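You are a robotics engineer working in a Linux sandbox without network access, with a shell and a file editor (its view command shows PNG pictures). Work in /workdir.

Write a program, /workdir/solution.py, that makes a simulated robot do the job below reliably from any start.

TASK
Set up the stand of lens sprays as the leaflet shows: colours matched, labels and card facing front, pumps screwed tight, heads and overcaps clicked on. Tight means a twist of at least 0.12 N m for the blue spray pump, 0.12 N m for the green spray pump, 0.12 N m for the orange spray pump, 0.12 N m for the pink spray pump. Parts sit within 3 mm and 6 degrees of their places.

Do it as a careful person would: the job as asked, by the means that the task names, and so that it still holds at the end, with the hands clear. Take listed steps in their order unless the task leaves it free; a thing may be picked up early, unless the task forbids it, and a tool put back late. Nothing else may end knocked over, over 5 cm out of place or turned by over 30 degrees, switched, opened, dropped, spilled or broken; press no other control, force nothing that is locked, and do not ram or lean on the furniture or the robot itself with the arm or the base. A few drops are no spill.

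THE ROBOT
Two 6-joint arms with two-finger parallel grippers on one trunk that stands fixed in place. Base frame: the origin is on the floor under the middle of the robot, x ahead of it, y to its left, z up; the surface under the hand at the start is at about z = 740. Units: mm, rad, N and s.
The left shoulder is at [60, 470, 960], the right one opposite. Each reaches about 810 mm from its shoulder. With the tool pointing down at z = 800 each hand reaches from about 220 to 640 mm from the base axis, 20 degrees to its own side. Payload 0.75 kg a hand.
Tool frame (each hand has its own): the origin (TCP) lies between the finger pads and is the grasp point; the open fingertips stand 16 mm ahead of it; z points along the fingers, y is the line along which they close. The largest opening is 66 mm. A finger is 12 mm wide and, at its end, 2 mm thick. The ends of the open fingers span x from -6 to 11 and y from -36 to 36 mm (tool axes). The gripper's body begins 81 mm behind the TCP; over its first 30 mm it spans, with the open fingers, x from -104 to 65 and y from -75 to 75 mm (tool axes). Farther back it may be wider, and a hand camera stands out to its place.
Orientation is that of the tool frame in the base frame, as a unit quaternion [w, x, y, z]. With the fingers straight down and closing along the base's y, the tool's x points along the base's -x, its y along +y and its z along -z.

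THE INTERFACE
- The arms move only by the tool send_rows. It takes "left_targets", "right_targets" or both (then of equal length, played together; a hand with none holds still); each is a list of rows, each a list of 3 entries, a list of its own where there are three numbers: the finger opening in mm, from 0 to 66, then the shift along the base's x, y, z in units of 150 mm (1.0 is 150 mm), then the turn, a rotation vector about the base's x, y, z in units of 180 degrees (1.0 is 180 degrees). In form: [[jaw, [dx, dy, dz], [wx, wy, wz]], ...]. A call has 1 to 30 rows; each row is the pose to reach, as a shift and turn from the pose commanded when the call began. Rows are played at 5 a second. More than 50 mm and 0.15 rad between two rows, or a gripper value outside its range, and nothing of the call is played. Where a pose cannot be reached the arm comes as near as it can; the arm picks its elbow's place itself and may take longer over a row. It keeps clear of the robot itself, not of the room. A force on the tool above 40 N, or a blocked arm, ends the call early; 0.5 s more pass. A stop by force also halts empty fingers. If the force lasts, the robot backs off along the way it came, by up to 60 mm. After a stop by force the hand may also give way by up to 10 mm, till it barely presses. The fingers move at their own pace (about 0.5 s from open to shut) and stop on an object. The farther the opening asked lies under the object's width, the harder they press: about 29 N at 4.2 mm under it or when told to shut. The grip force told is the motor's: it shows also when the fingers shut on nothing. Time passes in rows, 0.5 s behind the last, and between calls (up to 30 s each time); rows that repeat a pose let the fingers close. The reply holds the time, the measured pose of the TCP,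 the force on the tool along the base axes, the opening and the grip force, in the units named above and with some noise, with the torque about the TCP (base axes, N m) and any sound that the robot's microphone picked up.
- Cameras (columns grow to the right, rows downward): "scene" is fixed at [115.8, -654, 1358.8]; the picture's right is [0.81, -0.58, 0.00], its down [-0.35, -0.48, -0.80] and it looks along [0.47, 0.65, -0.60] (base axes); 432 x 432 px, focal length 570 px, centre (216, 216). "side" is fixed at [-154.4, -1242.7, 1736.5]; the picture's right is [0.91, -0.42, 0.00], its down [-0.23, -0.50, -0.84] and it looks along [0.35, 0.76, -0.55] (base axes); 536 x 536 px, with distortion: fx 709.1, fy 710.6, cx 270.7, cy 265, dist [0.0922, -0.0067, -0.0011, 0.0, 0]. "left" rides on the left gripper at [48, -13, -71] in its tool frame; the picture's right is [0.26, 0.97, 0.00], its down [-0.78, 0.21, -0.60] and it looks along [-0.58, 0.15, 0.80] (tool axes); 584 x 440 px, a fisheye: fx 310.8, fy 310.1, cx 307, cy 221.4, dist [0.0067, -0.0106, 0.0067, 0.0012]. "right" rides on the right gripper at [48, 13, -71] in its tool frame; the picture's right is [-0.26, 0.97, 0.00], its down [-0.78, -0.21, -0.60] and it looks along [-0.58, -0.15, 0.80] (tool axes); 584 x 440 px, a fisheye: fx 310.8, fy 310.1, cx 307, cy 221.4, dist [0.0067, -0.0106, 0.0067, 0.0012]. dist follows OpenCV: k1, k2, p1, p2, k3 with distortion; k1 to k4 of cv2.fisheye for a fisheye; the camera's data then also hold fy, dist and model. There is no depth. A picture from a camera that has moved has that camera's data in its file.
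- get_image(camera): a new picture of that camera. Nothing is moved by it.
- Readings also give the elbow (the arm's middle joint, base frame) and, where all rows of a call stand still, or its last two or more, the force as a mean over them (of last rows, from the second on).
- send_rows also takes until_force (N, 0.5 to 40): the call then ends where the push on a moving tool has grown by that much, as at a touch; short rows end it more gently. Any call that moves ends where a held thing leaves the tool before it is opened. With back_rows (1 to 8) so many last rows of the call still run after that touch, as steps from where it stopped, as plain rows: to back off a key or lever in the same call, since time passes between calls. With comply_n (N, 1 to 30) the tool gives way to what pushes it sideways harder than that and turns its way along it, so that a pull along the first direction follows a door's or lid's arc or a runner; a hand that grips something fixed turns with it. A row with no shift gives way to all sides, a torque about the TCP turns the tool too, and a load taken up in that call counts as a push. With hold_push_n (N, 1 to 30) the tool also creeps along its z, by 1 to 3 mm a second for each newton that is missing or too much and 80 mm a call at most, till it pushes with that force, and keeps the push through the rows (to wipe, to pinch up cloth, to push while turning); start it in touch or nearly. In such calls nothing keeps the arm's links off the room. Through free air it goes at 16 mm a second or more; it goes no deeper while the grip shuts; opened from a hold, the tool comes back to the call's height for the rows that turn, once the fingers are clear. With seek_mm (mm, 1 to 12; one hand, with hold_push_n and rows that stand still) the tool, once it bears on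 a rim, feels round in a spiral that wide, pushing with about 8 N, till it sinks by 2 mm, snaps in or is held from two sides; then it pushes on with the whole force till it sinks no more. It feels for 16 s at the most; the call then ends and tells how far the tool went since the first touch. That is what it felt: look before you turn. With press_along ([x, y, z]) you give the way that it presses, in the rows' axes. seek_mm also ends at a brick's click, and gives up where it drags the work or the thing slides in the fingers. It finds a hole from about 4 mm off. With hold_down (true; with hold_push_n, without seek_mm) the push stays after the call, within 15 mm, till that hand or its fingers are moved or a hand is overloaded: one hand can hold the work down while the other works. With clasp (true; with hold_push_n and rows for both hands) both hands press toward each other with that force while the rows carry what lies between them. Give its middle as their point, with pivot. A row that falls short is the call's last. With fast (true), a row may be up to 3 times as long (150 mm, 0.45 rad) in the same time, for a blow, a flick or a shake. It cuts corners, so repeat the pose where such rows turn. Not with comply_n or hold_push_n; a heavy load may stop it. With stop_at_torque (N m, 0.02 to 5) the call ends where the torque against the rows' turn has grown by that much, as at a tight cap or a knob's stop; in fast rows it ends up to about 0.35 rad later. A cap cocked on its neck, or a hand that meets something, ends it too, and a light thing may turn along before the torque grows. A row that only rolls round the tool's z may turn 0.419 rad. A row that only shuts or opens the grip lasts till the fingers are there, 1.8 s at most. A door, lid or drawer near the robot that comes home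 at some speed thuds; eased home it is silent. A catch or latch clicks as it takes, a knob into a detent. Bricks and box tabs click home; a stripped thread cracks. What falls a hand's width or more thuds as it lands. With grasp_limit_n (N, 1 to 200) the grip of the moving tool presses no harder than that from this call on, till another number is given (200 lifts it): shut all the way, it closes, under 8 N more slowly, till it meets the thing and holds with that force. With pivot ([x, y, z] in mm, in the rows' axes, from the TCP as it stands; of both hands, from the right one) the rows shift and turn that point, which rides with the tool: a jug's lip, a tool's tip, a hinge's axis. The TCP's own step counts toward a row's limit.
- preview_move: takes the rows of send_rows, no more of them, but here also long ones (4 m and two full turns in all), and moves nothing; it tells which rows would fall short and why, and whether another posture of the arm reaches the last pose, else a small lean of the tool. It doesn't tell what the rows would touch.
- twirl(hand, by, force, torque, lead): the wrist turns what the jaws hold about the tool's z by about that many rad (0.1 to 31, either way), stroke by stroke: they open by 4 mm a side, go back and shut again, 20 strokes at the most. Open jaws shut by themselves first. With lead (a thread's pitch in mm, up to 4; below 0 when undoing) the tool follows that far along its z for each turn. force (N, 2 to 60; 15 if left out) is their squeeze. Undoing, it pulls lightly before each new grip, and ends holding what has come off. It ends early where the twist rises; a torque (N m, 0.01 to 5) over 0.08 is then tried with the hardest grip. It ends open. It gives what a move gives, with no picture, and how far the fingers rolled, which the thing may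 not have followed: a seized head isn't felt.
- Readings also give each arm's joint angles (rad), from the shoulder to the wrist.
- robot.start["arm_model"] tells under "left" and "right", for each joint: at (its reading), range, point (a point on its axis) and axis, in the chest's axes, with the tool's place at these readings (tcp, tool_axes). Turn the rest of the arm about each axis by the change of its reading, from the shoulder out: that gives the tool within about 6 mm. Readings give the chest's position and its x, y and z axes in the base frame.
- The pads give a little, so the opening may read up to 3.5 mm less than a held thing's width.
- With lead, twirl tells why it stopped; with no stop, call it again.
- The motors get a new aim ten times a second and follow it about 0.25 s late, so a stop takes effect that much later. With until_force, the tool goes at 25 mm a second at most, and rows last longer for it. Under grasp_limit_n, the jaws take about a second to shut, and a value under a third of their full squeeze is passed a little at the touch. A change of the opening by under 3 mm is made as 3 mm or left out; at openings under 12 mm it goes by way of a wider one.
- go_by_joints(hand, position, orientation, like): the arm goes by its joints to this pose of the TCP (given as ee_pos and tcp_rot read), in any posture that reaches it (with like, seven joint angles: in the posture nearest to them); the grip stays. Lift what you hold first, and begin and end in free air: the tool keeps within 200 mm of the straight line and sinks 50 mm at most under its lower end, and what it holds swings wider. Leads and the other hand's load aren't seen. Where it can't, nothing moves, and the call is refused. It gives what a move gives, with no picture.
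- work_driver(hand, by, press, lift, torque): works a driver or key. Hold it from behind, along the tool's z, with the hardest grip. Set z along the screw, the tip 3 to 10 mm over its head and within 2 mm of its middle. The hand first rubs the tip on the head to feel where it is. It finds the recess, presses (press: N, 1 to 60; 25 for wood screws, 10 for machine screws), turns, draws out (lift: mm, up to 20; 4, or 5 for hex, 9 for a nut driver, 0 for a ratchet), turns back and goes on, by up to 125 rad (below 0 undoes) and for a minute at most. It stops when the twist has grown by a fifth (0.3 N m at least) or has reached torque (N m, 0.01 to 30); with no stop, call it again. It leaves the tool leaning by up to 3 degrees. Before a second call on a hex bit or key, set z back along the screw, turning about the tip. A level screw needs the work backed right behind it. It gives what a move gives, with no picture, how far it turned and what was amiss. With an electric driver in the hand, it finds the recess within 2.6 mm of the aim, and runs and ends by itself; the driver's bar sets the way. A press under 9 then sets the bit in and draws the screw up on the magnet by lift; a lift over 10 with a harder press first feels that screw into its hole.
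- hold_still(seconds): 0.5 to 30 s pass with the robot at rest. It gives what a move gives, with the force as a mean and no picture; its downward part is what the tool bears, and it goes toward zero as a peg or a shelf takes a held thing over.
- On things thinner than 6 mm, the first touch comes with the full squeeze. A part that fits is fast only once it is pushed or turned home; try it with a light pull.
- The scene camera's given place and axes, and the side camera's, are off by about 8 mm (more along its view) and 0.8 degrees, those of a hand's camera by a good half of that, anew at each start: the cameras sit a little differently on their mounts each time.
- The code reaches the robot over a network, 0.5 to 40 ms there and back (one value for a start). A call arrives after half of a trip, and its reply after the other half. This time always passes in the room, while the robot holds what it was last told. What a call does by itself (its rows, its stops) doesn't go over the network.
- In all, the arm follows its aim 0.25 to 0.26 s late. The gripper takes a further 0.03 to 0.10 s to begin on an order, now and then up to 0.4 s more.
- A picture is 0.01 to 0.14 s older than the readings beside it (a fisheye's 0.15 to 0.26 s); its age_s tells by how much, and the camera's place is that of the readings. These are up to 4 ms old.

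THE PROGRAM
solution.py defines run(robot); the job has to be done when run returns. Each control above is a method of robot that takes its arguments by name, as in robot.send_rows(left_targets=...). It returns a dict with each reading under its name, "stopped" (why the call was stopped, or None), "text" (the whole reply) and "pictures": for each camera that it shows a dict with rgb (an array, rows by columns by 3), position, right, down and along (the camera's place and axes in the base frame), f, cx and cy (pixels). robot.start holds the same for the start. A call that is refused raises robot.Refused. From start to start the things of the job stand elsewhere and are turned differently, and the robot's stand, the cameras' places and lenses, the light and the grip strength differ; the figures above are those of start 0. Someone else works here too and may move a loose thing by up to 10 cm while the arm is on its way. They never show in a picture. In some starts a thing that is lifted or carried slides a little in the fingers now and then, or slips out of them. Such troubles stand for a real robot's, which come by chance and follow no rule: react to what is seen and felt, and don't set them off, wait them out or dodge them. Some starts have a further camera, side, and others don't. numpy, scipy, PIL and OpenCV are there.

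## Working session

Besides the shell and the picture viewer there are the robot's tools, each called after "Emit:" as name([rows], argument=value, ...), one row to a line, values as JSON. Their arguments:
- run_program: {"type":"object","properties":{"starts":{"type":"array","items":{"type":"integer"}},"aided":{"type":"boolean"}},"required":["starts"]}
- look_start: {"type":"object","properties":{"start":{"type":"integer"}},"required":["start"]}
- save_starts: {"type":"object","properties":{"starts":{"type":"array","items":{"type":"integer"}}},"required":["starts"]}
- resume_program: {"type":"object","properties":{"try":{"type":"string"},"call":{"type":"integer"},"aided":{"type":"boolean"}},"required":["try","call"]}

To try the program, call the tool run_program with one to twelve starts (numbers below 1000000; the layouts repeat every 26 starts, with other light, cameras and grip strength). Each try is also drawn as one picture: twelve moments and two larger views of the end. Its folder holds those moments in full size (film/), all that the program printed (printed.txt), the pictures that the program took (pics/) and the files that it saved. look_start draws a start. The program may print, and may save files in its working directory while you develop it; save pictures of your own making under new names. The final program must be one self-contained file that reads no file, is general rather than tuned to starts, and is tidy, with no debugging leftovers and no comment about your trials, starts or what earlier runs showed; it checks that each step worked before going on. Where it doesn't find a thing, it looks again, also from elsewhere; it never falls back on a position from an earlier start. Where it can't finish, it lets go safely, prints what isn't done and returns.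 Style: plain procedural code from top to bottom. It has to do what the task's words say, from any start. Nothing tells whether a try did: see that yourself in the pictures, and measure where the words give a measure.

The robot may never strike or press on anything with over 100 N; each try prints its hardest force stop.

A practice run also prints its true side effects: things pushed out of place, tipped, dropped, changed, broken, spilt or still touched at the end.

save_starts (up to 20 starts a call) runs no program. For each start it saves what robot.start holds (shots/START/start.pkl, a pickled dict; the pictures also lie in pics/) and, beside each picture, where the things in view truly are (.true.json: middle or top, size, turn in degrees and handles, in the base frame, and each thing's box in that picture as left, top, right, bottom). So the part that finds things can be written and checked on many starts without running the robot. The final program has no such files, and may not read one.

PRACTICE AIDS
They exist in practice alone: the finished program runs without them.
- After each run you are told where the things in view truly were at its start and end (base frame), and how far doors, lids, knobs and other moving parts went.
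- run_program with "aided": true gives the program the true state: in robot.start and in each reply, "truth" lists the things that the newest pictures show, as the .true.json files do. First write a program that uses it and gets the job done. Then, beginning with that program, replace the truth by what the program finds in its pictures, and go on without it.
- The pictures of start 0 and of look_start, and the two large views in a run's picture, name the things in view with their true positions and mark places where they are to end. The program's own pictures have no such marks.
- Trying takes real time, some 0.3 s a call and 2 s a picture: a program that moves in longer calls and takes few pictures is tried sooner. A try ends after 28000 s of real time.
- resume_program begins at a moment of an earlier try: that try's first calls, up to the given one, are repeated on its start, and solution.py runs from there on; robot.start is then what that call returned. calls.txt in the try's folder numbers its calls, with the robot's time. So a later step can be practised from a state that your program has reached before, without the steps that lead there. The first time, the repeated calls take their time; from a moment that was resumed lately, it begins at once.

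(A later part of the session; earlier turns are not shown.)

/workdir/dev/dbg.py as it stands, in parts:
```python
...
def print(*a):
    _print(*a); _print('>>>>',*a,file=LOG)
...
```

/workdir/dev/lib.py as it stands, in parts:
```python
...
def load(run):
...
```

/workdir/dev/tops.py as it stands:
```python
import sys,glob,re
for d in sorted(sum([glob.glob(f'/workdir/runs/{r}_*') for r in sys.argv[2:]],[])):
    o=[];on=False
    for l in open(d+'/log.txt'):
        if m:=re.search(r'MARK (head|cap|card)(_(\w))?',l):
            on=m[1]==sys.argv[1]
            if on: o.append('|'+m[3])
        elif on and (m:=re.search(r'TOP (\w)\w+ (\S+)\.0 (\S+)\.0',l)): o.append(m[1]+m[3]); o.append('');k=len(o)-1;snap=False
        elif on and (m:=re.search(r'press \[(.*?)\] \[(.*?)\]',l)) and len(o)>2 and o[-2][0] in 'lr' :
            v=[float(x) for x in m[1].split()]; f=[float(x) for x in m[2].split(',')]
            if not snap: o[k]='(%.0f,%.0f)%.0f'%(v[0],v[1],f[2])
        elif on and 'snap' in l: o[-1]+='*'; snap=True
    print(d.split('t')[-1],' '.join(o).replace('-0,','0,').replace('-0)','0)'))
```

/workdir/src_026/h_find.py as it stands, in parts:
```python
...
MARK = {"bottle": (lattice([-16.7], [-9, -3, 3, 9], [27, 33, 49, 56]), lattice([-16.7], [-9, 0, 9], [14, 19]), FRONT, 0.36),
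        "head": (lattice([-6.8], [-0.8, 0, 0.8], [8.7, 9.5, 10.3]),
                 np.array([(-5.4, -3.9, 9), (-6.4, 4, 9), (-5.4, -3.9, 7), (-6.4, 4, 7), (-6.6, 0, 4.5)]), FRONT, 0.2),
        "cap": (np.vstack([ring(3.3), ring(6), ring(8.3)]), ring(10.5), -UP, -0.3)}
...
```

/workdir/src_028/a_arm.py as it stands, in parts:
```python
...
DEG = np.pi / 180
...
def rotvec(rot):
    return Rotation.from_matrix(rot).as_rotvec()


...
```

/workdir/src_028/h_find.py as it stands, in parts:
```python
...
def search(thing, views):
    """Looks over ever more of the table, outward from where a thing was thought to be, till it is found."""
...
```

Emit:
run_program(starts=[131,133,136,137,139,140,141,143,144,146,150,152], aided=true)

```text
start 131: the program ran to its end; ended at 2938 s after 2294 calls; force stops 0; side effects: none; picture: runs/029_start131/film.png
truly, at the start (base frame, mm): blue atomiser bottle middle [379.0, -32.0, 786.0], turned 36.0 degrees; green atomiser bottle middle [542.0, 234.0, 786.0], turned 116.0 degrees; orange atomiser bottle middle [311.0, 5.0, 786.0], turned -18.0 degrees; pink atomiser bottle middle [642.0, 106.0, 777.0], turned 152.0 degrees; header card middle [590.0, 130.0, 835.0], turned -90.0 degrees; blue spray pump middle [588.0, -165.0, 795.0], turned -90.0 degrees; blue spray head middle [443.0, -285.0, 756.0], turned -90.0 degrees; blue overcap middle [385.0, -235.0, 760.0], turned 149.0 degrees; green spray pump middle [588.0, -285.0, 795.0], turned -90.0 degrees; green spray head middle [486.0, -295.0, 756.0], turned 112.0 degrees; green overcap middle [323.0, -220.0, 762.0], turned -90.0 degrees; orange spray pump middle [588.0, -105.0, 795.0], turned -90.0 degrees; orange spray head middle [443.0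, -220.0, 756.0], turned -90.0 degrees; orange overcap middle [383.0, -285.0, 762.0], turned -90.0 degrees; pink spray pump middle [588.0, -225.0, 795.0], turned -90.0 degrees; pink spray head middle [503.0, -220.0, 756.0], turned -90.0 degrees
truly, at the end (base frame, mm): blue atomiser bottle middle [465.0, 63.0, 796.0], turned -90.0 degrees; green atomiser bottle middle [464.0, 3.0, 796.0], turned -91.0 degrees; orange atomiser bottle middle [463.0, -57.0, 796.0], turned -91.0 degrees; pink atomiser bottle middle [462.0, -116.0, 796.0], turned -90.0 degrees; header card middle [510.0, -28.0, 844.0], turned -91.0 degrees; blue spray pump middle [465.0, 63.0, 811.0], turned -31.0 degrees; blue spray head middle [465.0, 63.0, 851.0], turned -89.0 degrees; blue overcap middle [465.0, 63.0, 850.0], turned 171.0 degrees; green spray pump middle [464.0, 3.0, 811.0], turned -47.0 degrees; green spray head middle [464.0, 3.0, 851.0], turned -76.0 degrees; green overcap middle [464.0, 3.0, 850.0], turned 0.0 degrees; orange spray pump middle [463.0, -57.0, 811.0], turned -92.0 degrees; orange spray head middle [463.0, -57.0, 851.0], turned -93.0 degrees; orange overcap middle [463.0, -57.0, 850.0], turned -15.0 degrees; pink spray pump middle [462.0, -116.0, 811.0], turned 13.0 degrees; pink spray head middle [462.0, -116.0, 851.0], turned -93.0 degrees
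The stand is set up.

start 133: the program ran to its end; ended at 2744 s after 2160 calls; force stops 0; side effects: none; picture: runs/029_start133/film.png
truly, at the start (base frame, mm): blue atomiser bottle middle [361.0, 198.0, 786.0], turned 106.0 degrees; green atomiser bottle middle [435.0, 195.0, 786.0], turned -2.0 degrees; orange atomiser bottle middle [290.0, -2.0, 786.0], turned 96.0 degrees; pink atomiser bottle middle [641.0, 158.0, 777.0], turned 77.0 degrees; header card middle [590.0, 130.0, 835.0], turned -90.0 degrees; blue spray pump middle [588.0, -165.0, 795.0], turned -90.0 degrees; blue spray head middle [443.0, -285.0, 756.0], turned -90.0 degrees; blue overcap middle [383.0, -220.0, 762.0], turned -90.0 degrees; green spray pump middle [588.0, -285.0, 795.0], turned -90.0 degrees; green spray head middle [511.0, -272.0, 756.0], turned -154.0 degrees; green overcap middle [339.0, -215.0, 760.0], turned 101.0 degrees; orange spray pump middle [588.0, -105.0, 795.0], turned -90.0 degrees; orange spray head middle [443.0, -220.0, 756.0], turned -90.0 degrees; orange overcap middle [383.0, -285.0, 762.0], turned -90.0 degrees; pink spray pump middle [588.0, -225.0, 795.0], turned -90.0 degrees; pink spray head middle [503.0, -220.0, 756.0], turned -90.0 degrees
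truly, at the end (base frame, mm): blue atomiser bottle middle [464.0, 61.0, 796.0], turned -90.0 degrees; green atomiser bottle middle [463.0, 1.0, 796.0], turned -89.0 degrees; orange atomiser bottle middle [464.0, -59.0, 796.0], turned -90.0 degrees; pink atomiser bottle middle [465.0, -119.0, 796.0], turned -90.0 degrees; header card middle [511.0, -29.0, 844.0], turned -90.0 degrees; blue spray pump middle [464.0, 61.0, 811.0], turned -29.0 degrees; blue spray head middle [464.0, 61.0, 851.0], turned -89.0 degrees; blue overcap middle [464.0, 61.0, 850.0], turned 157.0 degrees; green spray pump middle [463.0, 1.0, 811.0], turned 2.0 degrees; green spray head middle [463.0, 1.0, 851.0], turned -88.0 degrees; green overcap middle [463.0, 1.0, 850.0], turned -177.0 degrees; orange spray pump middle [464.0, -59.0, 811.0], turned -14.0 degrees; orange spray head middle [464.0, -59.0, 851.0], turned -94.0 degrees; orange overcap middle [464.0, -59.0, 850.0], turned -4.0 degrees; pink spray pump middle [465.0, -119.0, 811.0], turned -93.0 degrees; pink spray head middle [465.0, -119.0, 851.0], turned -92.0 degrees
The stand is set up.

start 136: the program ran to its end; ended at 3202 s after 2659 calls; force stops 0; side effects: none; picture: runs/029_start136/film.png
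truly, at the start (base frame, mm): blue atomiser bottle middle [420.0, -92.0, 786.0], turned -8.0 degrees; green atomiser bottle middle [473.0, -8.0, 786.0], turned -103.0 degrees; orange atomiser bottle middle [606.0, 230.0, 786.0], turned 61.0 degrees; pink atomiser bottle middle [511.0, 246.0, 786.0], turned -59.0 degrees; header card middle [690.0, 130.0, 835.0], turned -90.0 degrees; blue spray pump middle [688.0, -165.0, 795.0], turned -90.0 degrees; blue spray head middle [549.0, -298.0, 756.0], turned 155.0 degrees; blue overcap middle [481.0, -237.0, 760.0], turned -4.0 degrees; green spray pump middle [688.0, -285.0, 795.0], turned -90.0 degrees; green spray head middle [603.0, -285.0, 756.0], turned -90.0 degrees; green overcap middle [435.0, -232.0, 760.0], turned -156.0 degrees; orange spray pump middle [688.0, -105.0, 795.0], turned -90.0 degrees; orange spray head middle [543.0, -220.0, 756.0], turned -90.0 degrees; orange overcap middle [483.0, -285.0, 762.0], turned -90.0 degrees; pink spray pump middle [688.0, -225.0, 795.0], turned -90.0 degrees; pink spray head middle [603.0, -220.0, 756.0], turned -90.0 degrees
truly, at the end (base frame, mm): blue atomiser bottle middle [565.0, 61.0, 796.0], turned -91.0 degrees; green atomiser bottle middle [564.0, 1.0, 796.0], turned -91.0 degrees; orange atomiser bottle middle [563.0, -59.0, 796.0], turned -92.0 degrees; pink atomiser bottle middle [562.0, -119.0, 796.0], turned -91.0 degrees; header card middle [606.0, -30.0, 844.0], turned -91.0 degrees; blue spray pump middle [565.0, 61.0, 811.0], turned -32.0 degrees; blue spray head middle [565.0, 61.0, 851.0], turned -73.0 degrees; blue overcap middle [565.0, 61.0, 850.0], turned -156.0 degrees; green spray pump middle [564.0, 1.0, 811.0], turned -63.0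 degrees; green spray head middle [564.0, 1.0, 851.0], turned -88.0 degrees; green overcap middle [564.0, 1.0, 850.0], turned -107.0 degrees; orange spray pump middle [563.0, -59.0, 811.0], turned -47.0 degrees; orange spray head middle [563.0, -59.0, 851.0], turned -88.0 degrees; orange overcap middle [563.0, -59.0, 850.0], turned 46.0 degrees; pink spray pump middle [562.0, -119.0, 811.0], turned -93.0 degrees; pink spray head middle [562.0, -119.0, 851.0], turned -92.0 degrees
blue head: the blue head cannot be brought to its place as it is held
The stand is set up.

start 137: the program ran to its end; ended at 3075 s after 2411 calls; force stops 0; side effects: none; picture: runs/029_start137/film.png
truly, at the start (base frame, mm): blue atomiser bottle middle [389.0, -44.0, 786.0], turned 58.0 degrees; green atomiser bottle middle [707.0, 187.0, 777.0], turned 95.0 degrees; orange atomiser bottle middle [330.0, 87.0, 786.0], turned 115.0 degrees; pink atomiser bottle middle [420.0, 28.0, 786.0], turned 162.0 degrees; header card middle [640.0, 180.0, 835.0], turned -90.0 degrees; blue spray pump middle [638.0, -115.0, 795.0], turned -90.0 degrees; blue spray head middle [493.0, -235.0, 756.0], turned -90.0 degrees; blue overcap middle [433.0, -170.0, 762.0], turned -90.0 degrees; green spray pump middle [638.0, -235.0, 795.0], turned -90.0 degrees; green spray head middle [553.0, -235.0, 756.0], turned -90.0 degrees; green overcap middle [373.0, -170.0, 762.0], turned -90.0 degrees; orange spray pump middle [638.0, -55.0, 795.0], turned -90.0 degrees; orange spray head middle [493.0, -170.0, 756.0], turned -90.0 degrees; orange overcap middle [439.0, -248.0, 760.0], turned -171.0 degrees; pink spray pump middle [638.0, -175.0, 795.0], turned -90.0 degrees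; pink spray head middle [553.0, -170.0, 756.0], turned -90.0 degrees
truly, at the end (base frame, mm): blue atomiser bottle middle [509.0, 111.0, 796.0], turned -90.0 degrees; green atomiser bottle middle [509.0, 52.0, 796.0], turned -89.0 degrees; orange atomiser bottle middle [510.0, -9.0, 796.0], turned -89.0 degrees; pink atomiser bottle middle [511.0, -68.0, 796.0], turned -88.0 degrees; header card middle [556.0, 22.0, 844.0], turned -89.0 degrees; blue spray pump middle [509.0, 111.0, 811.0], turned -44.0 degrees; blue spray head middle [509.0, 111.0, 851.0], turned -90.0 degrees; blue overcap middle [509.0, 111.0, 850.0], turned -31.0 degrees; green spray pump middle [509.0, 52.0, 811.0], turned -43.0 degrees; green spray head middle [509.0, 52.0, 851.0], turned -92.0 degrees; green overcap middle [509.0, 52.0, 850.0], turned -136.0 degrees; orange spray pump middle [510.0, -9.0, 811.0], turned -43.0 degrees; orange spray head middle [510.0, -9.0, 851.0], turned -89.0 degrees; orange overcap middle [510.0, -9.0, 850.0], turned -147.0 degrees; pink spray pump middle [511.0, -68.0, 811.0], turned -88.0 degrees; pink spray head middle [511.0, -68.0, 851.0], turned -87.0 degrees
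The stand is set up.

start 139: the program ran to its end; ended at 2500 s after 2060 calls; force stops 0; side effects: none; picture: runs/029_start139/film.png
truly, at the start (base frame, mm): blue atomiser bottle middle [306.0, 208.0, 786.0], turned 49.0 degrees; green atomiser bottle middle [391.0, 139.0, 786.0], turned -100.0 degrees; orange atomiser bottle middle [371.0, 7.0, 786.0], turned -71.0 degrees; pink atomiser bottle middle [316.0, 298.0, 786.0], turned 157.0 degrees; header card middle [590.0, 180.0, 835.0], turned -90.0 degrees; blue spray pump middle [588.0, -115.0, 795.0], turned -90.0 degrees; blue spray head middle [429.0, -244.0, 756.0], turned 167.0 degrees; blue overcap middle [383.0, -170.0, 762.0], turned -90.0 degrees; green spray pump middle [588.0, -235.0, 795.0], turned -90.0 degrees; green spray head middle [503.0, -235.0, 756.0], turned -90.0 degrees; green overcap middle [323.0, -189.0, 760.0], turned 2.0 degrees; orange spray pump middle [588.0, -55.0, 795.0], turned -90.0 degrees; orange spray head middle [443.0, -170.0, 756.0], turned -90.0 degrees; orange overcap middle [366.0, -246.0, 760.0], turned -120.0 degrees; pink spray pump middle [588.0, -175.0, 795.0], turned -90.0 degrees; pink spray head middle [503.0, -170.0, 756.0], turned -90.0 degrees
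truly, at the end (base frame, mm): blue atomiser bottle middle [468.0, 111.0, 796.0], turned -92.0 degrees; green atomiser bottle middle [466.0, 51.0, 796.0], turned -92.0 degrees; orange atomiser bottle middle [465.0, -9.0, 796.0], turned -92.0 degrees; pink atomiser bottle middle [463.0, -69.0, 796.0], turned -92.0 degrees; header card middle [510.0, 19.0, 844.0], turned -92.0 degrees; blue spray pump middle [468.0, 111.0, 811.0], turned -45.0 degrees; blue spray head middle [468.0, 111.0, 851.0], turned -90.0 degrees; blue overcap middle [468.0, 111.0, 850.0], turned -166.0 degrees; green spray pump middle [466.0, 51.0, 811.0], turned -2.0 degrees; green spray head middle [466.0, 51.0, 851.0], turned -89.0 degrees; green overcap middle [466.0, 51.0, 850.0], turned -168.0 degrees; orange spray pump middle [465.0, -9.0, 811.0], turned -62.0 degrees; orange spray head middle [465.0, -9.0, 851.0], turned -89.0 degrees; orange overcap middle [465.0, -9.0, 850.0], turned -146.0 degrees; pink spray pump middle [463.0, -69.0, 811.0], turned -77.0 degrees; pink spray head middle [463.0, -69.0, 851.0], turned -91.0 degrees
The stand is set up.

start 140: the program ran to its end; ended at 2610 s after 2082 calls; force stops 0; side effects: none; picture: runs/029_start140/film.png
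truly, at the start (base frame, mm): blue atomiser bottle middle [285.0, 12.0, 786.0], turned 116.0 degrees; green atomiser bottle middle [340.0, 188.0, 786.0], turned -89.0 degrees; orange atomiser bottle middle [339.0, 261.0, 786.0], turned 135.0 degrees; pink atomiser bottle middle [332.0, -92.0, 786.0], turned 141.0 degrees; header card middle [590.0, 130.0, 835.0], turned -90.0 degrees; blue spray pump middle [588.0, -165.0, 795.0], turned -90.0 degrees; blue spray head middle [443.0, -285.0, 756.0], turned -90.0 degrees; blue overcap middle [383.0, -220.0, 762.0], turned -90.0 degrees; green spray pump middle [588.0, -285.0, 795.0], turned -90.0 degrees; green spray head middle [503.0, -285.0, 756.0], turned -90.0 degrees; green overcap middle [332.0, -205.0, 760.0], turned 128.0 degrees; orange spray pump middle [588.0, -105.0, 795.0], turned -90.0 degrees; orange spray head middle [443.0, -220.0, 756.0], turned -90.0 degrees; orange overcap middle [383.0, -285.0, 762.0], turned -90.0 degrees; pink spray pump middle [588.0, -225.0, 795.0], turned -90.0 degrees; pink spray head middle [503.0, -220.0, 756.0], turned -90.0 degrees
truly, at the end (base frame, mm): blue atomiser bottle middle [460.0, 60.0, 796.0], turned -90.0 degrees; green atomiser bottle middle [460.0, 0.0, 796.0], turned -90.0 degrees; orange atomiser bottle middle [460.0, -60.0, 796.0], turned -89.0 degrees; pink atomiser bottle middle [460.0, -120.0, 796.0], turned -90.0 degrees; header card middle [503.0, -31.0, 844.0], turned -90.0 degrees; blue spray pump middle [460.0, 60.0, 811.0], turned -31.0 degrees; blue spray head middle [460.0, 60.0, 851.0], turned -89.0 degrees; blue overcap middle [460.0, 60.0, 850.0], turned 166.0 degrees; green spray pump middle [460.0, 0.0, 811.0], turned -62.0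 degrees; green spray head middle [460.0, 0.0, 851.0], turned -87.0 degrees; green overcap middle [460.0, 0.0, 850.0], turned -173.0 degrees; orange spray pump middle [460.0, -60.0, 811.0], turned -90.0 degrees; orange spray head middle [460.0, -60.0, 851.0], turned -92.0 degrees; orange overcap middle [460.0, -60.0, 850.0], turned 5.0 degrees; pink spray pump middle [460.0, -120.0, 811.0], turned 16.0 degrees; pink spray head middle [460.0, -120.0, 851.0], turned -88.0 degrees
pink head: the pink head is not where it was
The stand is set up.

start 141: the program ran to its end; ended at 2806 s after 2215 calls; force stops 0; side effects: none; picture: runs/029_start141/film.png
truly, at the start (base frame, mm): blue atomiser bottle middle [294.0, 121.0, 786.0], turned -160.0 degrees; green atomiser bottle middle [461.0, 290.0, 786.0], turned -91.0 degrees; orange atomiser bottle middle [388.0, 23.0, 786.0], turned 94.0 degrees; pink atomiser bottle middle [683.0, 174.0, 777.0], turned 164.0 degrees; header card middle [590.0, 230.0, 835.0], turned -90.0 degrees; blue spray pump middle [588.0, -65.0, 795.0], turned -90.0 degrees; blue spray head middle [443.0, -185.0, 756.0], turned -90.0 degrees; blue overcap middle [383.0, -120.0, 762.0], turned -90.0 degrees; green spray pump middle [588.0, -185.0, 795.0], turned -90.0 degrees; green spray head middle [503.0, -185.0, 756.0], turned -90.0 degrees; green overcap middle [323.0, -120.0, 762.0], turned -90.0 degrees; orange spray pump middle [588.0, -5.0, 795.0], turned -90.0 degrees; orange spray head middle [443.0, -120.0, 756.0], turned -90.0 degrees; orange overcap middle [383.0, -185.0, 762.0], turned -90.0 degrees; pink spray pump middle [588.0, -125.0, 795.0], turned -90.0 degrees; pink spray head middle [503.0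, -120.0, 756.0], turned -90.0 degrees
truly, at the end (base frame, mm): blue atomiser bottle middle [459.0, 162.0, 796.0], turned -89.0 degrees; green atomiser bottle middle [459.0, 102.0, 796.0], turned -90.0 degrees; orange atomiser bottle middle [460.0, 42.0, 796.0], turned -89.0 degrees; pink atomiser bottle middle [460.0, -18.0, 796.0], turned -89.0 degrees; header card middle [502.0, 72.0, 844.0], turned -89.0 degrees; blue spray pump middle [459.0, 162.0, 811.0], turned -42.0 degrees; blue spray head middle [459.0, 162.0, 851.0], turned -88.0 degrees; blue overcap middle [459.0, 162.0, 850.0], turned -30.0 degrees; green spray pump middle [459.0, 102.0, 811.0], turned -105.0 degrees; green spray head middle [459.0, 102.0, 852.0], turned -91.0 degrees; green overcap middle [459.0, 102.0, 850.0], turned -66.0 degrees; orange spray pump middle [460.0, 42.0, 811.0], turned -57.0 degrees; orange spray head middle [460.0, 42.0, 851.0], turned -88.0 degrees; orange overcap middle [460.0, 42.0, 850.0], turned 145.0 degrees; pink spray pump middle [460.0, -18.0, 811.0], turned -118.0 degrees; pink spray head middle [460.0, -18.0, 851.0], turned -89.0 degrees
The stand is set up.

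start 143: the program ran to its end; ended at 2532 s after 2036 calls; force stops 0; side effects: none; picture: runs/029_start143/film.png
truly, at the start (base frame, mm): blue atomiser bottle middle [299.0, 286.0, 786.0], turned -143.0 degrees; green atomiser bottle middle [392.0, 344.0, 786.0], turned 158.0 degrees; orange atomiser bottle middle [436.0, 279.0, 786.0], turned -8.0 degrees; pink atomiser bottle middle [390.0, 109.0, 786.0], turned 9.0 degrees; header card middle [590.0, 230.0, 835.0], turned -90.0 degrees; blue spray pump middle [588.0, -65.0, 795.0], turned -90.0 degrees; blue spray head middle [443.0, -185.0, 756.0], turned -90.0 degrees; blue overcap middle [374.0, -103.0, 760.0], turned 51.0 degrees; green spray pump middle [588.0, -185.0, 795.0], turned -90.0 degrees; green spray head middle [503.0, -185.0, 756.0], turned -90.0 degrees; green overcap middle [323.0, -120.0, 762.0], turned -90.0 degrees; orange spray pump middle [588.0, -5.0, 795.0], turned -90.0 degrees; orange spray head middle [443.0, -120.0, 756.0], turned -90.0 degrees; orange overcap middle [371.0, -199.0, 760.0], turned 80.0 degrees; pink spray pump middle [588.0, -125.0, 795.0], turned -90.0 degrees; pink spray head middle [503.0, -120.0, 756.0], turned -90.0 degrees
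truly, at the end (base frame, mm): blue atomiser bottle middle [473.0, 157.0, 796.0], turned -93.0 degrees; green atomiser bottle middle [469.0, 97.0, 796.0], turned -92.0 degrees; orange atomiser bottle middle [466.0, 38.0, 796.0], turned -93.0 degrees; pink atomiser bottle middle [463.0, -22.0, 796.0], turned -93.0 degrees; header card middle [514.0, 65.0, 844.0], turned -93.0 degrees; blue spray pump middle [473.0, 157.0, 811.0], turned -46.0 degrees; blue spray head middle [473.0, 157.0, 851.0], turned -93.0 degrees; blue overcap middle [473.0, 157.0, 850.0], turned 60.0 degrees; green spray pump middle [469.0, 97.0, 811.0], turned -63.0 degrees; green spray head middle [469.0, 97.0, 851.0], turned -95.0 degrees; green overcap middle [469.0, 97.0, 850.0], turned -47.0 degrees; orange spray pump middle [466.0, 38.0, 811.0], turned -94.0 degrees; orange spray head middle [466.0, 38.0, 851.0], turned -93.0 degrees; orange overcap middle [466.0, 38.0, 850.0], turned -97.0 degrees; pink spray pump middle [463.0, -22.0, 811.0], turned -15.0 degrees; pink spray head middle [463.0, -22.0, 851.0], turned -92.0 degrees
The stand is set up.

start 144: the program ran to its end; ended at 2964 s after 2383 calls; force stops 0; side effects: none; picture: runs/029_start144/film.png
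truly, at the start (base frame, mm): blue atomiser bottle middle [462.0, 157.0, 786.0], turned 57.0 degrees; green atomiser bottle middle [600.0, 256.0, 786.0], turned 157.0 degrees; orange atomiser bottle middle [551.0, 188.0, 786.0], turned 159.0 degrees; pink atomiser bottle middle [402.0, 26.0, 786.0], turned -95.0 degrees; header card middle [690.0, 130.0, 835.0], turned -90.0 degrees; blue spray pump middle [688.0, -165.0, 795.0], turned -90.0 degrees; blue spray head middle [551.0, -275.0, 756.0], turned -91.0 degrees; blue overcap middle [483.0, -220.0, 762.0], turned -90.0 degrees; green spray pump middle [688.0, -285.0, 795.0], turned -90.0 degrees; green spray head middle [618.0, -265.0, 756.0], turned -144.0 degrees; green overcap middle [423.0, -220.0, 762.0], turned -90.0 degrees; orange spray pump middle [688.0, -105.0, 795.0], turned -90.0 degrees; orange spray head middle [556.0, -209.0, 756.0], turned -135.0 degrees; orange overcap middle [483.0, -285.0, 762.0], turned -90.0 degrees; pink spray pump middle [688.0, -225.0, 795.0], turned -90.0 degrees; pink spray head middle [603.0, -220.0, 756.0], turned -90.0 degrees
truly, at the end (base frame, mm): blue atomiser bottle middle [560.0, 64.0, 796.0], turned -100.0 degrees; green atomiser bottle middle [550.0, 4.0, 796.0], turned -100.0 degrees; orange atomiser bottle middle [540.0, -55.0, 796.0], turned -100.0 degrees; pink atomiser bottle middle [529.0, -113.0, 796.0], turned -99.0 degrees; header card middle [591.0, -33.0, 844.0], turned -100.0 degrees; blue spray pump middle [560.0, 64.0, 811.0], turned -48.0 degrees; blue spray head middle [560.0, 64.0, 851.0], turned -86.0 degrees; blue overcap middle [560.0, 64.0, 850.0], turned 113.0 degrees; green spray pump middle [550.0, 4.0, 811.0], turned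 -55.0 degrees; green spray head middle [550.0, 4.0, 851.0], turned -84.0 degrees; green overcap middle [550.0, 4.0, 850.0], turned -134.0 degrees; orange spray pump middle [540.0, -55.0, 811.0], turned -22.0 degrees; orange spray head middle [540.0, -55.0, 851.0], turned -84.0 degrees; orange overcap middle [540.0, -55.0, 850.0], turned -29.0 degrees; pink spray pump middle [529.0, -113.0, 811.0], turned -23.0 degrees; pink spray head middle [529.0, -113.0, 851.0], turned -84.0 degrees
green pump: the green bottle is not where it was
blue cap: the blue cap is no longer where it was
The stand is set up.

start 146: the program ran to its end; ended at 2668 s after 2147 calls; force stops 0; side effects: none; picture: runs/029_start146/film.png
truly, at the start (base frame, mm): blue atomiser bottle middle [428.0, 356.0, 786.0], turned -97.0 degrees; green atomiser bottle middle [308.0, 226.0, 786.0], turned 118.0 degrees; orange atomiser bottle middle [433.0, 291.0, 786.0], turned -29.0 degrees; pink atomiser bottle middle [390.0, 103.0, 786.0], turned -55.0 degrees; header card middle [590.0, 230.0, 835.0], turned -90.0 degrees; blue spray pump middle [588.0, -65.0, 795.0], turned -90.0 degrees; blue spray head middle [426.0, -177.0, 756.0], turned 147.0 degrees; blue overcap middle [387.0, -105.0, 760.0], turned 158.0 degrees; green spray pump middle [588.0, -185.0, 795.0], turned -90.0 degrees; green spray head middle [487.0, -177.0, 756.0], turned 144.0 degrees; green overcap middle [306.0, -121.0, 760.0], turned -106.0 degrees; orange spray pump middle [588.0, -5.0, 795.0], turned -90.0 degrees; orange spray head middle [443.0, -120.0, 756.0], turned -90.0 degrees; orange overcap middle [383.0, -185.0, 762.0], turned -90.0 degrees; pink spray pump middle [588.0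, -125.0, 795.0], turned -90.0 degrees; pink spray head middle [503.0, -120.0, 756.0], turned -90.0 degrees
truly, at the end (base frame, mm): blue atomiser bottle middle [467.0, 156.0, 796.0], turned -90.0 degrees; green atomiser bottle middle [466.0, 96.0, 796.0], turned -91.0 degrees; orange atomiser bottle middle [466.0, 37.0, 796.0], turned -90.0 degrees; pink atomiser bottle middle [465.0, -24.0, 796.0], turned -91.0 degrees; header card middle [511.0, 66.0, 844.0], turned -91.0 degrees; blue spray pump middle [467.0, 156.0, 811.0], turned -42.0 degrees; blue spray head middle [467.0, 156.0, 851.0], turned -94.0 degrees; blue overcap middle [467.0, 156.0, 850.0], turned 61.0 degrees; green spray pump middle [466.0, 96.0, 811.0], turned -59.0 degrees; green spray head middle [466.0, 96.0, 851.0], turned -89.0 degrees; green overcap middle [466.0, 96.0, 850.0], turned 60.0 degrees; orange spray pump middle [466.0, 37.0, 811.0], turned -60.0 degrees; orange spray head middle [466.0, 37.0, 851.0], turned -89.0 degrees; orange overcap middle [466.0, 37.0, 850.0], turned 154.0 degrees; pink spray pump middle [465.0, -24.0, 811.0], turned -90.0 degrees; pink spray head middle [465.0, -24.0, 851.0], turned -91.0 degrees
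blue head: the blue head is not seen in the hand
blue head: it does not click on
card: it is not seen over the groove
The stand is set up.

start 150: the program ran to its end; ended at 3137 s after 2547 calls; force stops 0; side effects: none; picture: runs/029_start150/film.png
truly, at the start (base frame, mm): blue atomiser bottle middle [432.0, 167.0, 786.0], turned 65.0 degrees; green atomiser bottle middle [727.0, 229.0, 777.0], turned -177.0 degrees; orange atomiser bottle middle [416.0, 302.0, 786.0], turned -84.0 degrees; pink atomiser bottle middle [443.0, 358.0, 786.0], turned -29.0 degrees; header card middle [640.0, 230.0, 835.0], turned -90.0 degrees; blue spray pump middle [638.0, -65.0, 795.0], turned -90.0 degrees; blue spray head middle [493.0, -185.0, 756.0], turned -90.0 degrees; blue overcap middle [433.0, -120.0, 762.0], turned -90.0 degrees; green spray pump middle [638.0, -185.0, 795.0], turned -90.0 degrees; green spray head middle [553.0, -185.0, 756.0], turned -90.0 degrees; green overcap middle [373.0, -120.0, 762.0], turned -90.0 degrees; orange spray pump middle [638.0, -5.0, 795.0], turned -90.0 degrees; orange spray head middle [493.0, -120.0, 756.0], turned -90.0 degrees; orange overcap middle [423.0, -175.0, 760.0], turned 163.0 degrees; pink spray pump middle [638.0, -125.0, 795.0], turned -90.0 degrees; pink spray head middle [536.0, -100.0, 756.0], turned -158.0 degrees
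truly, at the end (base frame, mm): blue atomiser bottle middle [512.0, 156.0, 796.0], turned -89.0 degrees; green atomiser bottle middle [513.0, 96.0, 796.0], turned -89.0 degrees; orange atomiser bottle middle [514.0, 37.0, 796.0], turned -89.0 degrees; pink atomiser bottle middle [515.0, -24.0, 796.0], turned -89.0 degrees; header card middle [560.0, 66.0, 844.0], turned -89.0 degrees; blue spray pump middle [512.0, 156.0, 811.0], turned -140.0 degrees; blue spray head middle [512.0, 156.0, 851.0], turned -89.0 degrees; blue overcap middle [512.0, 156.0, 850.0], turned -58.0 degrees; green spray pump middle [513.0, 96.0, 811.0], turned -29.0 degrees; green spray head middle [513.0, 96.0, 851.0], turned -89.0 degrees; green overcap middle [513.0, 96.0, 850.0], turned -99.0 degrees; orange spray pump middle [514.0, 37.0, 811.0], turned -58.0 degrees; orange spray head middle [514.0, 37.0, 851.0], turned -87.0 degrees; orange overcap middle [514.0, 37.0, 850.0], turned -172.0 degrees; pink spray pump middle [515.0, -24.0, 811.0], turned -89.0 degrees; pink spray head middle [515.0, -24.0, 851.0], turned -88.0 degrees
blue pump: it does not sit on the neck
The stand is set up.

start 152: the program ran to its end; ended at 2602 s after 2070 calls; force stops 0; side effects: none; picture: runs/029_start152/film.png
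truly, at the start (base frame, mm): blue atomiser bottle middle [517.0, 298.0, 786.0], turned -155.0 degrees; green atomiser bottle middle [356.0, 103.0, 786.0], turned -37.0 degrees; orange atomiser bottle middle [675.0, 150.0, 777.0], turned -92.0 degrees; pink atomiser bottle middle [291.0, 74.0, 786.0], turned -39.0 degrees; header card middle [590.0, 180.0, 835.0], turned -90.0 degrees; blue spray pump middle [588.0, -115.0, 795.0], turned -90.0 degrees; blue spray head middle [443.0, -223.0, 756.0], turned 153.0 degrees; blue overcap middle [383.0, -170.0, 762.0], turned -90.0 degrees; green spray pump middle [588.0, -235.0, 795.0], turned -90.0 degrees; green spray head middle [503.0, -235.0, 756.0], turned -90.0 degrees; green overcap middle [323.0, -170.0, 762.0], turned -90.0 degrees; orange spray pump middle [588.0, -55.0, 795.0], turned -90.0 degrees; orange spray head middle [443.0, -170.0, 756.0], turned -90.0 degrees; orange overcap middle [383.0, -235.0, 762.0], turned -90.0 degrees; pink spray pump middle [588.0, -175.0, 795.0], turned -90.0 degrees; pink spray head middle [503.0, -170.0, 756.0], turned -90.0 degrees
truly, at the end (base frame, mm): blue atomiser bottle middle [462.0, 111.0, 796.0], turned -90.0 degrees; green atomiser bottle middle [461.0, 51.0, 796.0], turned -90.0 degrees; orange atomiser bottle middle [462.0, -8.0, 796.0], turned -91.0 degrees; pink atomiser bottle middle [462.0, -69.0, 796.0], turned -90.0 degrees; header card middle [506.0, 21.0, 844.0], turned -90.0 degrees; blue spray pump middle [462.0, 111.0, 811.0], turned -44.0 degrees; blue spray head middle [462.0, 111.0, 851.0], turned -92.0 degrees; blue overcap middle [462.0, 111.0, 850.0], turned -179.0 degrees; green spray pump middle [461.0, 51.0, 811.0], turned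 -15.0 degrees; green spray head middle [461.0, 51.0, 851.0], turned -86.0 degrees; green overcap middle [461.0, 51.0, 850.0], turned 38.0 degrees; orange spray pump middle [462.0, -8.0, 811.0], turned -121.0 degrees; orange spray head middle [462.0, -8.0, 851.0], turned -90.0 degrees; orange overcap middle [462.0, -8.0, 850.0], turned 20.0 degrees; pink spray pump middle [462.0, -69.0, 811.0], turned -91.0 degrees; pink spray head middle [462.0, -69.0, 851.0], turned -89.0 degrees
The stand is set up.
```

```bash
cd /workdir && cat > /tmp/st.py <<'EOF'
exec(open('/workdir/dev/lib.py').read())
V,_=load(sys.argv[1]); last=None
for i,v in enumerate(V):
    t=[x for x in v['truth'] or [] if 'bottle' in x['name'] and abs(x['centre'][2]-796)<1.5]
    if not t or ('stand',None) not in v['things']: continue
    yaw=np.median([x['yaw'] for x in t]); s=v['things']['stand',None]['pose']; e=rotvec(s[:3,:3])[2]/DEG
    if last is None or abs(yaw-last[0])>1.6 or abs(e-last[1])>1.5:
        print(i+1,v['hand'],'true',yaw+90,'est %.1f'%e,s[:3,3],[(x['name'][:2],x['centre'][:2]) for x in t][:4]); last=(yaw,e)
EOF
python3 /tmp/st.py 029_start144; grep -n "MARK\|TROUBLE\|>>>>" runs/029_start144/log.txt | cut -c1-70 | awk '{printf "%s | ", $0}' | sed 's/ MARK//g'
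```

```text
38 left true 0.0 est 0.1 [580.74 -28.74 751.56] [('bl', [559.0, 59.0])]
125 left true 1.0 est 1.6 [587.12 -28.85 751.42] [('bl', [563.0, 61.0]), ('gr', [565.0, 0.0]), ('or', [565.0, -59.0]), ('pi', [566.0, -119.0])]
147 left true -9.0 est 2.5 [589.34 -28.43 751.72] [('bl', [562.0, 62.0]), ('gr', [553.0, 2.0]), ('or', [543.0, -56.0]), ('pi', [533.0, -115.0])]
157 left true -9.0 est -0.1 [586.32 -26.29 749.98] [('bl', [562.0, 62.0]), ('gr', [553.0, 2.0]), ('or', [543.0, -56.0]), ('pi', [533.0, -115.0])]
158 left true -9.0 est -2.5 [582.57 -26.93 749.87] [('bl', [562.0, 62.0]), ('gr', [553.0, 2.0]), ('or', [543.0, -56.0]), ('pi', [533.0, -115.0])]
159 right true -9.0 est -9.2 [570.81 -27.76 751.17] [('bl', [562.0, 62.0]), ('gr', [553.0, 2.0]), ('or', [543.0, -56.0]), ('pi', [533.0, -115.0])]
230 right true -11.0 est -8.6 [568.4  -27.03 751.71] [('bl', [563.0, 63.0]), ('gr', [552.0, 4.0]), ('or', [542.0, -55.0]), ('pi', [531.0, -114.0])]
241 left true -11.0 est -10.1 [568.99 -28.18 752.26] [('bl', [563.0, 63.0]), ('gr', [552.0, 4.0]), ('or', [542.0, -55.0]), ('pi', [531.0, -114.0])]
1:  22 bottle_blue 48 | 51:  42 bottle_green 126 | 117:  67 bottle_orange 229 | 179:  91 bottle_pink 334 | 219: 106 pump_blue 399 | 293: 124 screw_blue 516 | 388: 148 pump_green 751 | 416:>>>> green pump: the green bottle is not where it was | 417: 155 TROUBLE fit_pump 787 | 464: 170 screw_green 851 | 563: 195 pump_orange 1101 | 637: 213 screw_orange 1203 | 708: 231 pump_pink 1382 | 781: 249 screw_pink 1487 | 844: 265 head_blue 1644 | 870: 275 held_blue_head 1699 | 919: 285 head_green 1746 | 932: 289 held_green_head 1764 | 991: 301 head_orange 1810 | 1003: 305 held_orange_head 1827 | 1051: 315 head_pink 1874 | 1064: 319 held_pink_head 1891 | 1112: 329 cap_blue 1927 | 1116:>>>> blue cap: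 the blue cap is no longer where it was | 1117: 331 TROUBLE click_on 1931 | 1150: 344 held_blue_cap 1996 | 1222: 359 cap_green 2059 | 1235: 363 held_green_cap 2078 | 1308: 378 cap_orange 2143 | 1321: 382 held_orange_cap 2160 | 1393: 397 cap_pink 2221 | 1405: 400 held_pink_cap 2236 | 1477: 415 card 2284 | 1494: 419 card_left 2310 | 1501: 422 card_right 2328 | 1507: 424 card_over 2336 | 1555:>>>> The stand is set up. | 1556: 445 end 2383 | 
```

```bash
cd /workdir && for s in 131:green 136:blue 144:blue; do grep -h "PLAN ${s#*:} head\|RESULT ${s#*:} head" runs/029_start${s%:*}/log.txt | cut -c1-200; echo; done; python3 dev/tops.py head 029; python3 dev/tops.py cap 029 | cut -c1-150
```

```text
 295 PLAN green head ([('right', (10.0), [([-50.0, 75.0], '', 0.9), ([30.0, 75.0], '', 1.2)])], 0)
 305 PLAN green head ([('right', (10.0), [([105.0, 55.0], '', 0.0), ([15.0, 55.0], '', 0.7)])], 0)
 315 PLAN green head ([('right', (10.0), [([171.0, 70.0], '', 3.8), ([-2.0, 70.0], '', 1.8)])], 0)
 328 RESULT green head [ 0.28  0.16 -0.42] 9.77 [0.54 0.12]

 293 PLAN blue head ([('right', (10.0), [([-67.0, 45.0], '', 3.3), ([43.0, 45.0], '', 5.0)])], 0)
 309 RESULT blue head [-0.51 -0.34  0.23] 8.23 [0.44 0.26]

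 265 PLAN blue head ([('right', (10.0), [([-16.0, 65.0], '', 0.7), ([15.0, 65.0], '', 0.7)]), ('left', (10.0), [([-0.0, 55.0], '', 0.7), ([-40.0, 55.0], '', 0.0)])], 0)
 271 PLAN blue head ([('left', (10.0), [([-2.0, 55.0], '', 0.7), ([-40.0, 55.0], '', 0.0)])], 0)
 285 RESULT blue head [ 0.02 -0.03  0.12] 12.94 [0.63 0.54]

131 |b* |g* |o* |p*
133 |b* |g* |o* |p*
136 |b* |g* |o* |p*
137 |b* |g* |o* |p*
139 |b* |g* |o* |p*
140 |b* |g* |o* |p*
141 |b* |g* |o* |p*
143 |b* |g* |o* |p*
144 |b* |g* |o* |p*
146 |b l65 (-3,1)33 l65 (-2,3)34 l65 (-2,1)35 l65 (0,0)33 l65 (1,1)14* |g* |o* |p*
150 |b* |g* |o* |p*
152 |b* |g* |o* |p*
131 |b l65 (-1,1)20* |g r55 (1,0)11* |o r55 (-2,1)16* |p r55 (0,0)15*
133 |b r55 (0,0)12* |g r55 (0,0)21* |o r55 (-2,1)17* |p r55 (-2,0)19*
136 |b l55 (1,0)14* |g r45 (0,-1)15* |o r55 (0,0)14* |p r65 (-2,-1)12*
137 |b l55 (0,0)12* |g r45 (0,0)19* |o r45 (4,-4)14* |p r55 (1,0)11*
139 |b r45 (0,1)12* |g r45 (1,0)19* |o r55 (1,0)17* |p r55 (-1,-1)18*
140 |b r55 (0,0)13* |g r55 (0,0)14* |o r65 (0,-1)17* |p r55 (0,2)11*
141 |b l55 (1,0)13* |g l55 (-1,1)13* |o r55 (-2,-1)14* |p r55 (-1,1)20*
143 |b l55 (1,0)15* |g l55 (0,0)11* |o r45 (1,-1)17* |p r55 (0,-1)10*
144 |b l55 (-1,0)16* |g r45 (-4,4)20* |o r55 (0,2)15* |p r55 (0,1)13*
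146 |b l55 (-1,0)12* |g l55 (0,-1)13* |o r55 (0,-1)19* |p r55 (1,1)14*
150 |b l55 (0,-1)13* |g l55 (0,1)19* |o r45 (1,0)11* |p r55 (0,0)19*
152 |b r45 (1,0)14* |g r55 (0,0)13* |o r65 (1,2)12* |p r55 (0,1)14*
```

```bash
cd /workdir && sed -n 293,416p runs/029_start144/log.txt | grep "STROKE\|ARC\|RESULT\|rest fit stand\|SAID" | cut -c1-170; python3 - <<'EOF'
exec(open('/workdir/dev/lib.py').read())
V,_=load('029_start144')
for i in range(125,149):
    v=V[i-1]; print(i,[(x['name'][:2]+x['name'][-4:],x['centre'],x['yaw']) for x in v['truth'] or [] if x['name'] in('blue atomiser bottle','blue spray pump','green atomiser bottle')])
EOF
```

```text
 124 ARC left 5 -15.0 55.0
 125 rest fit stand 0.46 [2.07 0.31 0.76] -0.45
 126 rest fit stand 0.42 [-1.2   0.66 -1.28] 0.01
 127 rest fit stand 0.43 [-0.07  0.14 -0.24] 0.05
 128 rest fit stand 0.33 [ 3.01  0.04 -0.35] 1.34
 128 STROKE 0.17 14 [0. 0. 0. 0.]
 129 rest fit stand 0.37 [-0.09  0.97 -0.07] 0.33
 129 STROKE 0.33 14 [0. 0. 0. 0.]
 130 rest fit stand 0.39 [-1.81 -1.3  -0.18] -0.14
 130 STROKE 0.5 14 [0. 0. 0. 0.]
 131 rest fit stand 0.38 [ 0.13  0.57 -0.37] -0.43
 131 STROKE 0.67 14 [0. 0. 0. 0.]
 132 rest fit stand 0.37 [1.36 0.6  0.14] 0.48
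 132 STROKE 0.83 14 [0. 0. 0. 0.]
 133 rest fit stand 0.39 [-1.15 -0.76 -0.27] -0.51
 133 STROKE 1.0 14 [0. 0. 0. 0.]
 134 rest fit stand 0.35 [ 0.58  0.88 -0.33] 0.13
 134 STROKE 1.17 14 [0. 0. 0. 0.]
 135 rest fit stand 0.37 [-0.05 -0.3  -1.02] -0.1
 135 STROKE 1.33 14 [0. 0. 0. 0.]
 136 rest fit stand 0.38 [0.17 0.43 0.25] -0.17
 136 STROKE 1.5 14 [0. 0. 0. 0.]
 137 rest fit stand 0.38 [-0.34 -0.39 -0.04] 0.57
 137 STROKE 1.67 14 [0. 0. 0. 0.]
 138 rest fit stand 0.34 [-0.14 -0.41 -0.51] -0.14
 138 STROKE 1.83 14 [0. 0. 0. 0.]
 139 rest fit stand 0.37 [0.52 0.15 0.18] 0.26
 139 STROKE 2.0 14 [0. 0. 0. 0.]
 140 rest fit stand 0.32 [-1.05 -0.91 -0.53] -0.33
 140 STROKE 2.17 14 [0. 0. 0. 0.]
 141 rest fit stand 0.33 [ 1.02  0.7  -0.87] 0.16
 141 STROKE 2.33 14 [0. 0. 0. 0.]
 142 rest fit stand 0.34 [-0.26 -0.67  0.76] 0.13
 142 STROKE 2.5 14 [0. 0. 0. 0.]
 143 rest fit stand 0.32 [ 1.84  2.04 -1.17] 0.31
 143 STROKE 2.67 14 [-0.03  0.15  0.02  0.26]
 144 rest fit stand 0.36 [-2.18 -1.42  0.7 ] -0.68
 144 STROKE 2.83 20 [0.03 0.07 0.05 0.21]
 145 rest fit stand 0.35 [ 0.78  1.12 -1.01] 0.15
 145 STROKE 3.0 20 [0.04 0.12 0.02 0.29]
 146 rest fit stand 0.33 [-0.91 -2.04  0.27] -0.12
 146 STROKE 3.12 26 [0.19 0.45 0.31]
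 148 rest fit stand 0.09 [1.15 3.25 0.44] -0.35
 148 rest fit stand 0.15 [-2.08  0.38 -1.42] 0.5
 148 RESULT blue pump [-2.37  0.1  -1.29] -2.39 [0.54 0.38]
 153 rest fit stand 0.21 [ 0.91 -0.23 -0.61] 0.42
 155 rest fit stand 0.27 [-1.31  0.17 -0.32] -0.86
125 [('blttle', [563.0, 61.0, 796.0], -89.0), ('grttle', [565.0, 0.0, 796.0], -89.0), ('blpump', [563.0, 61.0, 817.0], -37.0)]
126 [('blttle', [563.0, 61.0, 796.0], -89.0), ('grttle', [565.0, 0.0, 796.0], -89.0), ('blpump', [563.0, 61.0, 817.0], -37.0)]
127 [('blttle', [563.0, 61.0, 796.0], -89.0), ('grttle', [565.0, 0.0, 796.0], -89.0), ('blpump', [563.0, 61.0, 817.0], -37.0)]
128 [('blttle', [563.0, 60.0, 796.0], -89.0), ('grttle', [565.0, 0.0, 796.0], -89.0), ('blpump', [563.0, 60.0, 817.0], -37.0)]
129 [('blttle', [563.0, 60.0, 796.0], -90.0), ('grttle', [565.0, 0.0, 796.0], -89.0), ('blpump', [563.0, 60.0, 817.0], -96.0)]
130 [('blttle', [563.0, 60.0, 796.0], -90.0), ('grttle', [565.0, 0.0, 796.0], -89.0), ('blpump', [563.0, 60.0, 817.0], -155.0)]
131 [('blttle', [563.0, 60.0, 796.0], -90.0), ('grttle', [565.0, 0.0, 796.0], -89.0), ('blpump', [563.0, 60.0, 816.0], 148.0)]
132 [('blttle', [563.0, 60.0, 796.0], -88.0), ('grttle', [565.0, 0.0, 796.0], -89.0), ('blpump', [563.0, 60.0, 816.0], 90.0)]
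133 [('blttle', [563.0, 60.0, 796.0], -90.0), ('grttle', [565.0, 0.0, 796.0], -89.0), ('blpump', [563.0, 60.0, 816.0], 31.0)]
134 [('blttle', [563.0, 60.0, 796.0], -90.0), ('grttle', [565.0, 0.0, 796.0], -89.0), ('blpump', [563.0, 60.0, 815.0], -27.0)]
135 [('blttle', [563.0, 60.0, 796.0], -90.0), ('grttle', [565.0, 0.0, 796.0], -89.0), ('blpump', [563.0, 60.0, 815.0], -85.0)]
136 [('blttle', [563.0, 60.0, 796.0], -90.0), ('grttle', [565.0, 0.0, 796.0], -89.0), ('blpump', [563.0, 60.0, 815.0], -145.0)]
137 [('blttle', [563.0, 60.0, 796.0], -89.0), ('grttle', [565.0, 0.0, 796.0], -89.0), ('blpump', [563.0, 60.0, 814.0], 156.0)]
138 [('blttle', [563.0, 60.0, 796.0], -90.0), ('grttle', [565.0, 0.0, 796.0], -89.0), ('blpump', [563.0, 60.0, 814.0], 97.0)]
139 [('blttle', [563.0, 60.0, 796.0], -91.0), ('grttle', [565.0, 0.0, 796.0], -89.0), ('blpump', [563.0, 60.0, 814.0], 38.0)]
140 [('blttle', [563.0, 60.0, 796.0], -89.0), ('grttle', [565.0, 0.0, 796.0], -89.0), ('blpump', [563.0, 60.0, 813.0], -22.0)]
141 [('blttle', [563.0, 60.0, 796.0], -90.0), ('grttle', [565.0, 0.0, 796.0], -89.0), ('blpump', [563.0, 60.0, 813.0], -81.0)]
142 [('blttle', [563.0, 60.0, 796.0], -89.0), ('grttle', [565.0, 0.0, 796.0], -89.0), ('blpump', [563.0, 60.0, 813.0], -141.0)]
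143 [('blttle', [563.0, 60.0, 796.0], -91.0), ('grttle', [565.0, 0.0, 796.0], -89.0), ('blpump', [563.0, 60.0, 812.0], 160.0)]
144 [('blttle', [563.0, 60.0, 796.0], -89.0), ('grttle', [565.0, 0.0, 796.0], -89.0), ('blpump', [563.0, 60.0, 812.0], 101.0)]
145 [('blttle', [563.0, 60.0, 796.0], -89.0), ('grttle', [565.0, 0.0, 796.0], -89.0), ('blpump', [563.0, 60.0, 812.0], 41.0)]
146 [('blttle', [563.0, 60.0, 796.0], -87.0), ('grttle', [565.0, 0.0, 796.0], -89.0), ('blpump', [563.0, 60.0, 811.0], -15.0)]
147 [('blttle', [562.0, 62.0, 796.0], -101.0), ('grttle', [553.0, 2.0, 796.0], -99.0), ('blpump', [562.0, 62.0, 811.0], -49.0)]
148 [('blttle', [562.0, 62.0, 796.0], -101.0), ('grttle', [553.0, 2.0, 796.0], -99.0), ('blpump', [562.0, 62.0, 811.0], -49.0)]
```

```bash
cd /workdir && cat > /tmp/tw.py <<'EOF'
exec(open('/workdir/dev/lib.py').read())
import re
for d in sorted(glob.glob('/workdir/runs/02[89]_*')):
    run=d.split('/')[-1]
    L=open(d+'/log.txt').read().split('\n')
    if len(L)<100: continue
    V,_=load(run); cur=[]
    for l in L:
        if m:=re.search(r'(\d+) MARK screw_(\w+)',l): cur=[]; col=m[2]; i0=int(m[1])
        if m:=re.search(r'(\d+) STROKE (\S+) (\d+) \[(.*)\]',l):
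            t=np.array(m[4].split(),float)
            if int(m[3])>14 or t[-3:].mean()>.12: cur.append('%s/%s:%.2f'%(m[2],m[3],t[-3:].mean()))
        if (m:=re.search(r'(\d+) RESULT (\w+) pump',l)) and cur:
            def yaw(i):
                for k in range(i-1,i+5):
                    t=[x['yaw'] for x in V[k]['truth'] or [] if 'bottle' in x['name'] and not x['name'].startswith(col)]
                    if t: return np.mean(t)
            dy=yaw(int(m[1]))-yaw(i0+1)
            if len(cur)>2 or abs(dy)>1.6: print(run[-3:],col[:2],'%.0f'%dy,' '.join(cur))
            cur=[]
EOF
python3 /tmp/tw.py
```

```text
123 or 0 3.12/14:0.13 3.38/20:0.17 3.5/26:0.24
136 gr -1 3.17/14:0.14 3.33/20:0.17 3.46/26:0.23
139 bl -2 3.12/14:0.25 3.25/20:0.26
143 bl -2 3.12/14:0.21 3.25/20:0.24
144 bl -10 2.67/14:0.14 2.83/20:0.11 3.0/20:0.14 3.12/26:0.32
```

```bash
cd /workdir && awk "/MARK head_blue/{f=1} f&&/TOP/{exit} f" runs/029_start146/log.txt | grep -v "rest fit\|lift\|desc" | cut -c1-150 | head -50; grep -B12 -A14 "not seen over" runs/029_start146/log.txt | grep -v lift | cut -c1-150
```

```text
 210 MARK head_blue 1248
 210 PLAN blue head ([('right', (10.0), [([-91.0, 65.0], '', 0.7), ([30.0, 65.0], '', 0.7)]), ('left', (10.0), [([0.0, 60.0], '', 0.6), ([-1.0, 60.0],
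 213 width 12.3 32.7
 214 held fit blue head [0.58] [-0.83 -0.02  0.11] [ 0.8  -1.54  0.72]
 215 held fit blue head [0.63] [ 0.52 -0.15  0.4 ] [0.36 0.26 0.2 ]
 405 held fit card [0.53] [-5.5  -1.9  -0.86] [ 0.29 -0.48  0.05]
 405   corner [-0.    7.21 16.58] [-0.63  1.94 -0.73]
 406 held fit card [0.43 0.55 0.55 0.43 0.54 0.44 0.54] [-9.02 -2.07 -1.94] [-0.02 -0.72 -0.08]
 406   corner [-0.   7.1 15.6] [-0.92  1.92 -0.63]
 407 held fit card [0.54] [-3.76  0.63 -0.92] [-0.91 -0.14 -0.19]
 407   corner [-0.    4.42 13.  ] [-0.47  1.51 -0.13]
 408 held fit card [0.56] [1.97 1.59 1.61] [-0.68  0.52  0.03]
 408   corner [0.   7.13 3.23] [0.43 1.43 0.01]
 410 rest fit stand 0.18 [-0.33  0.09 -0.54] 0.15
 410 held fit card [0.51] [-1.61  0.26  0.67] [ 0.07 -0.31  0.03]
 410 held fit card [0.51] [-0.24 -0.04  0.16] [ 0.02 -0.07  0.03]
 410 held fit card [0.51] [-0.03 -0.01  0.02] [ 0.   -0.01  0.01]
>>>> card: it is not seen over the groove
 410 TROUBLE card_to_slot 2094
 411 rest fit stand 0.39 [2.4  0.91 0.35] -0.12
 413 rest fit stand 0.44 [-1.72 -0.52 -1.  ] -0.05
 413 held fit card [0.53] [ 4.2  -0.88 -0.91] [-0.04  0.36 -0.72]
 413 held fit card [0.52] [ 0.25 -0.   -0.08] [ 0.02 -0.02 -0.06]
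 413 held fit card [0.52] [ 0.02  0.   -0.  ] [ 0.   -0.   -0.01]
 413 rest fit stand 0.46 [ 0.97 -0.74 -0.28] -0.02
 413 MARK card_over 2108
 414 held fit card [0.54] [-1.8   0.16 -0.24] [ 0.21 -0.04  0.46]
```

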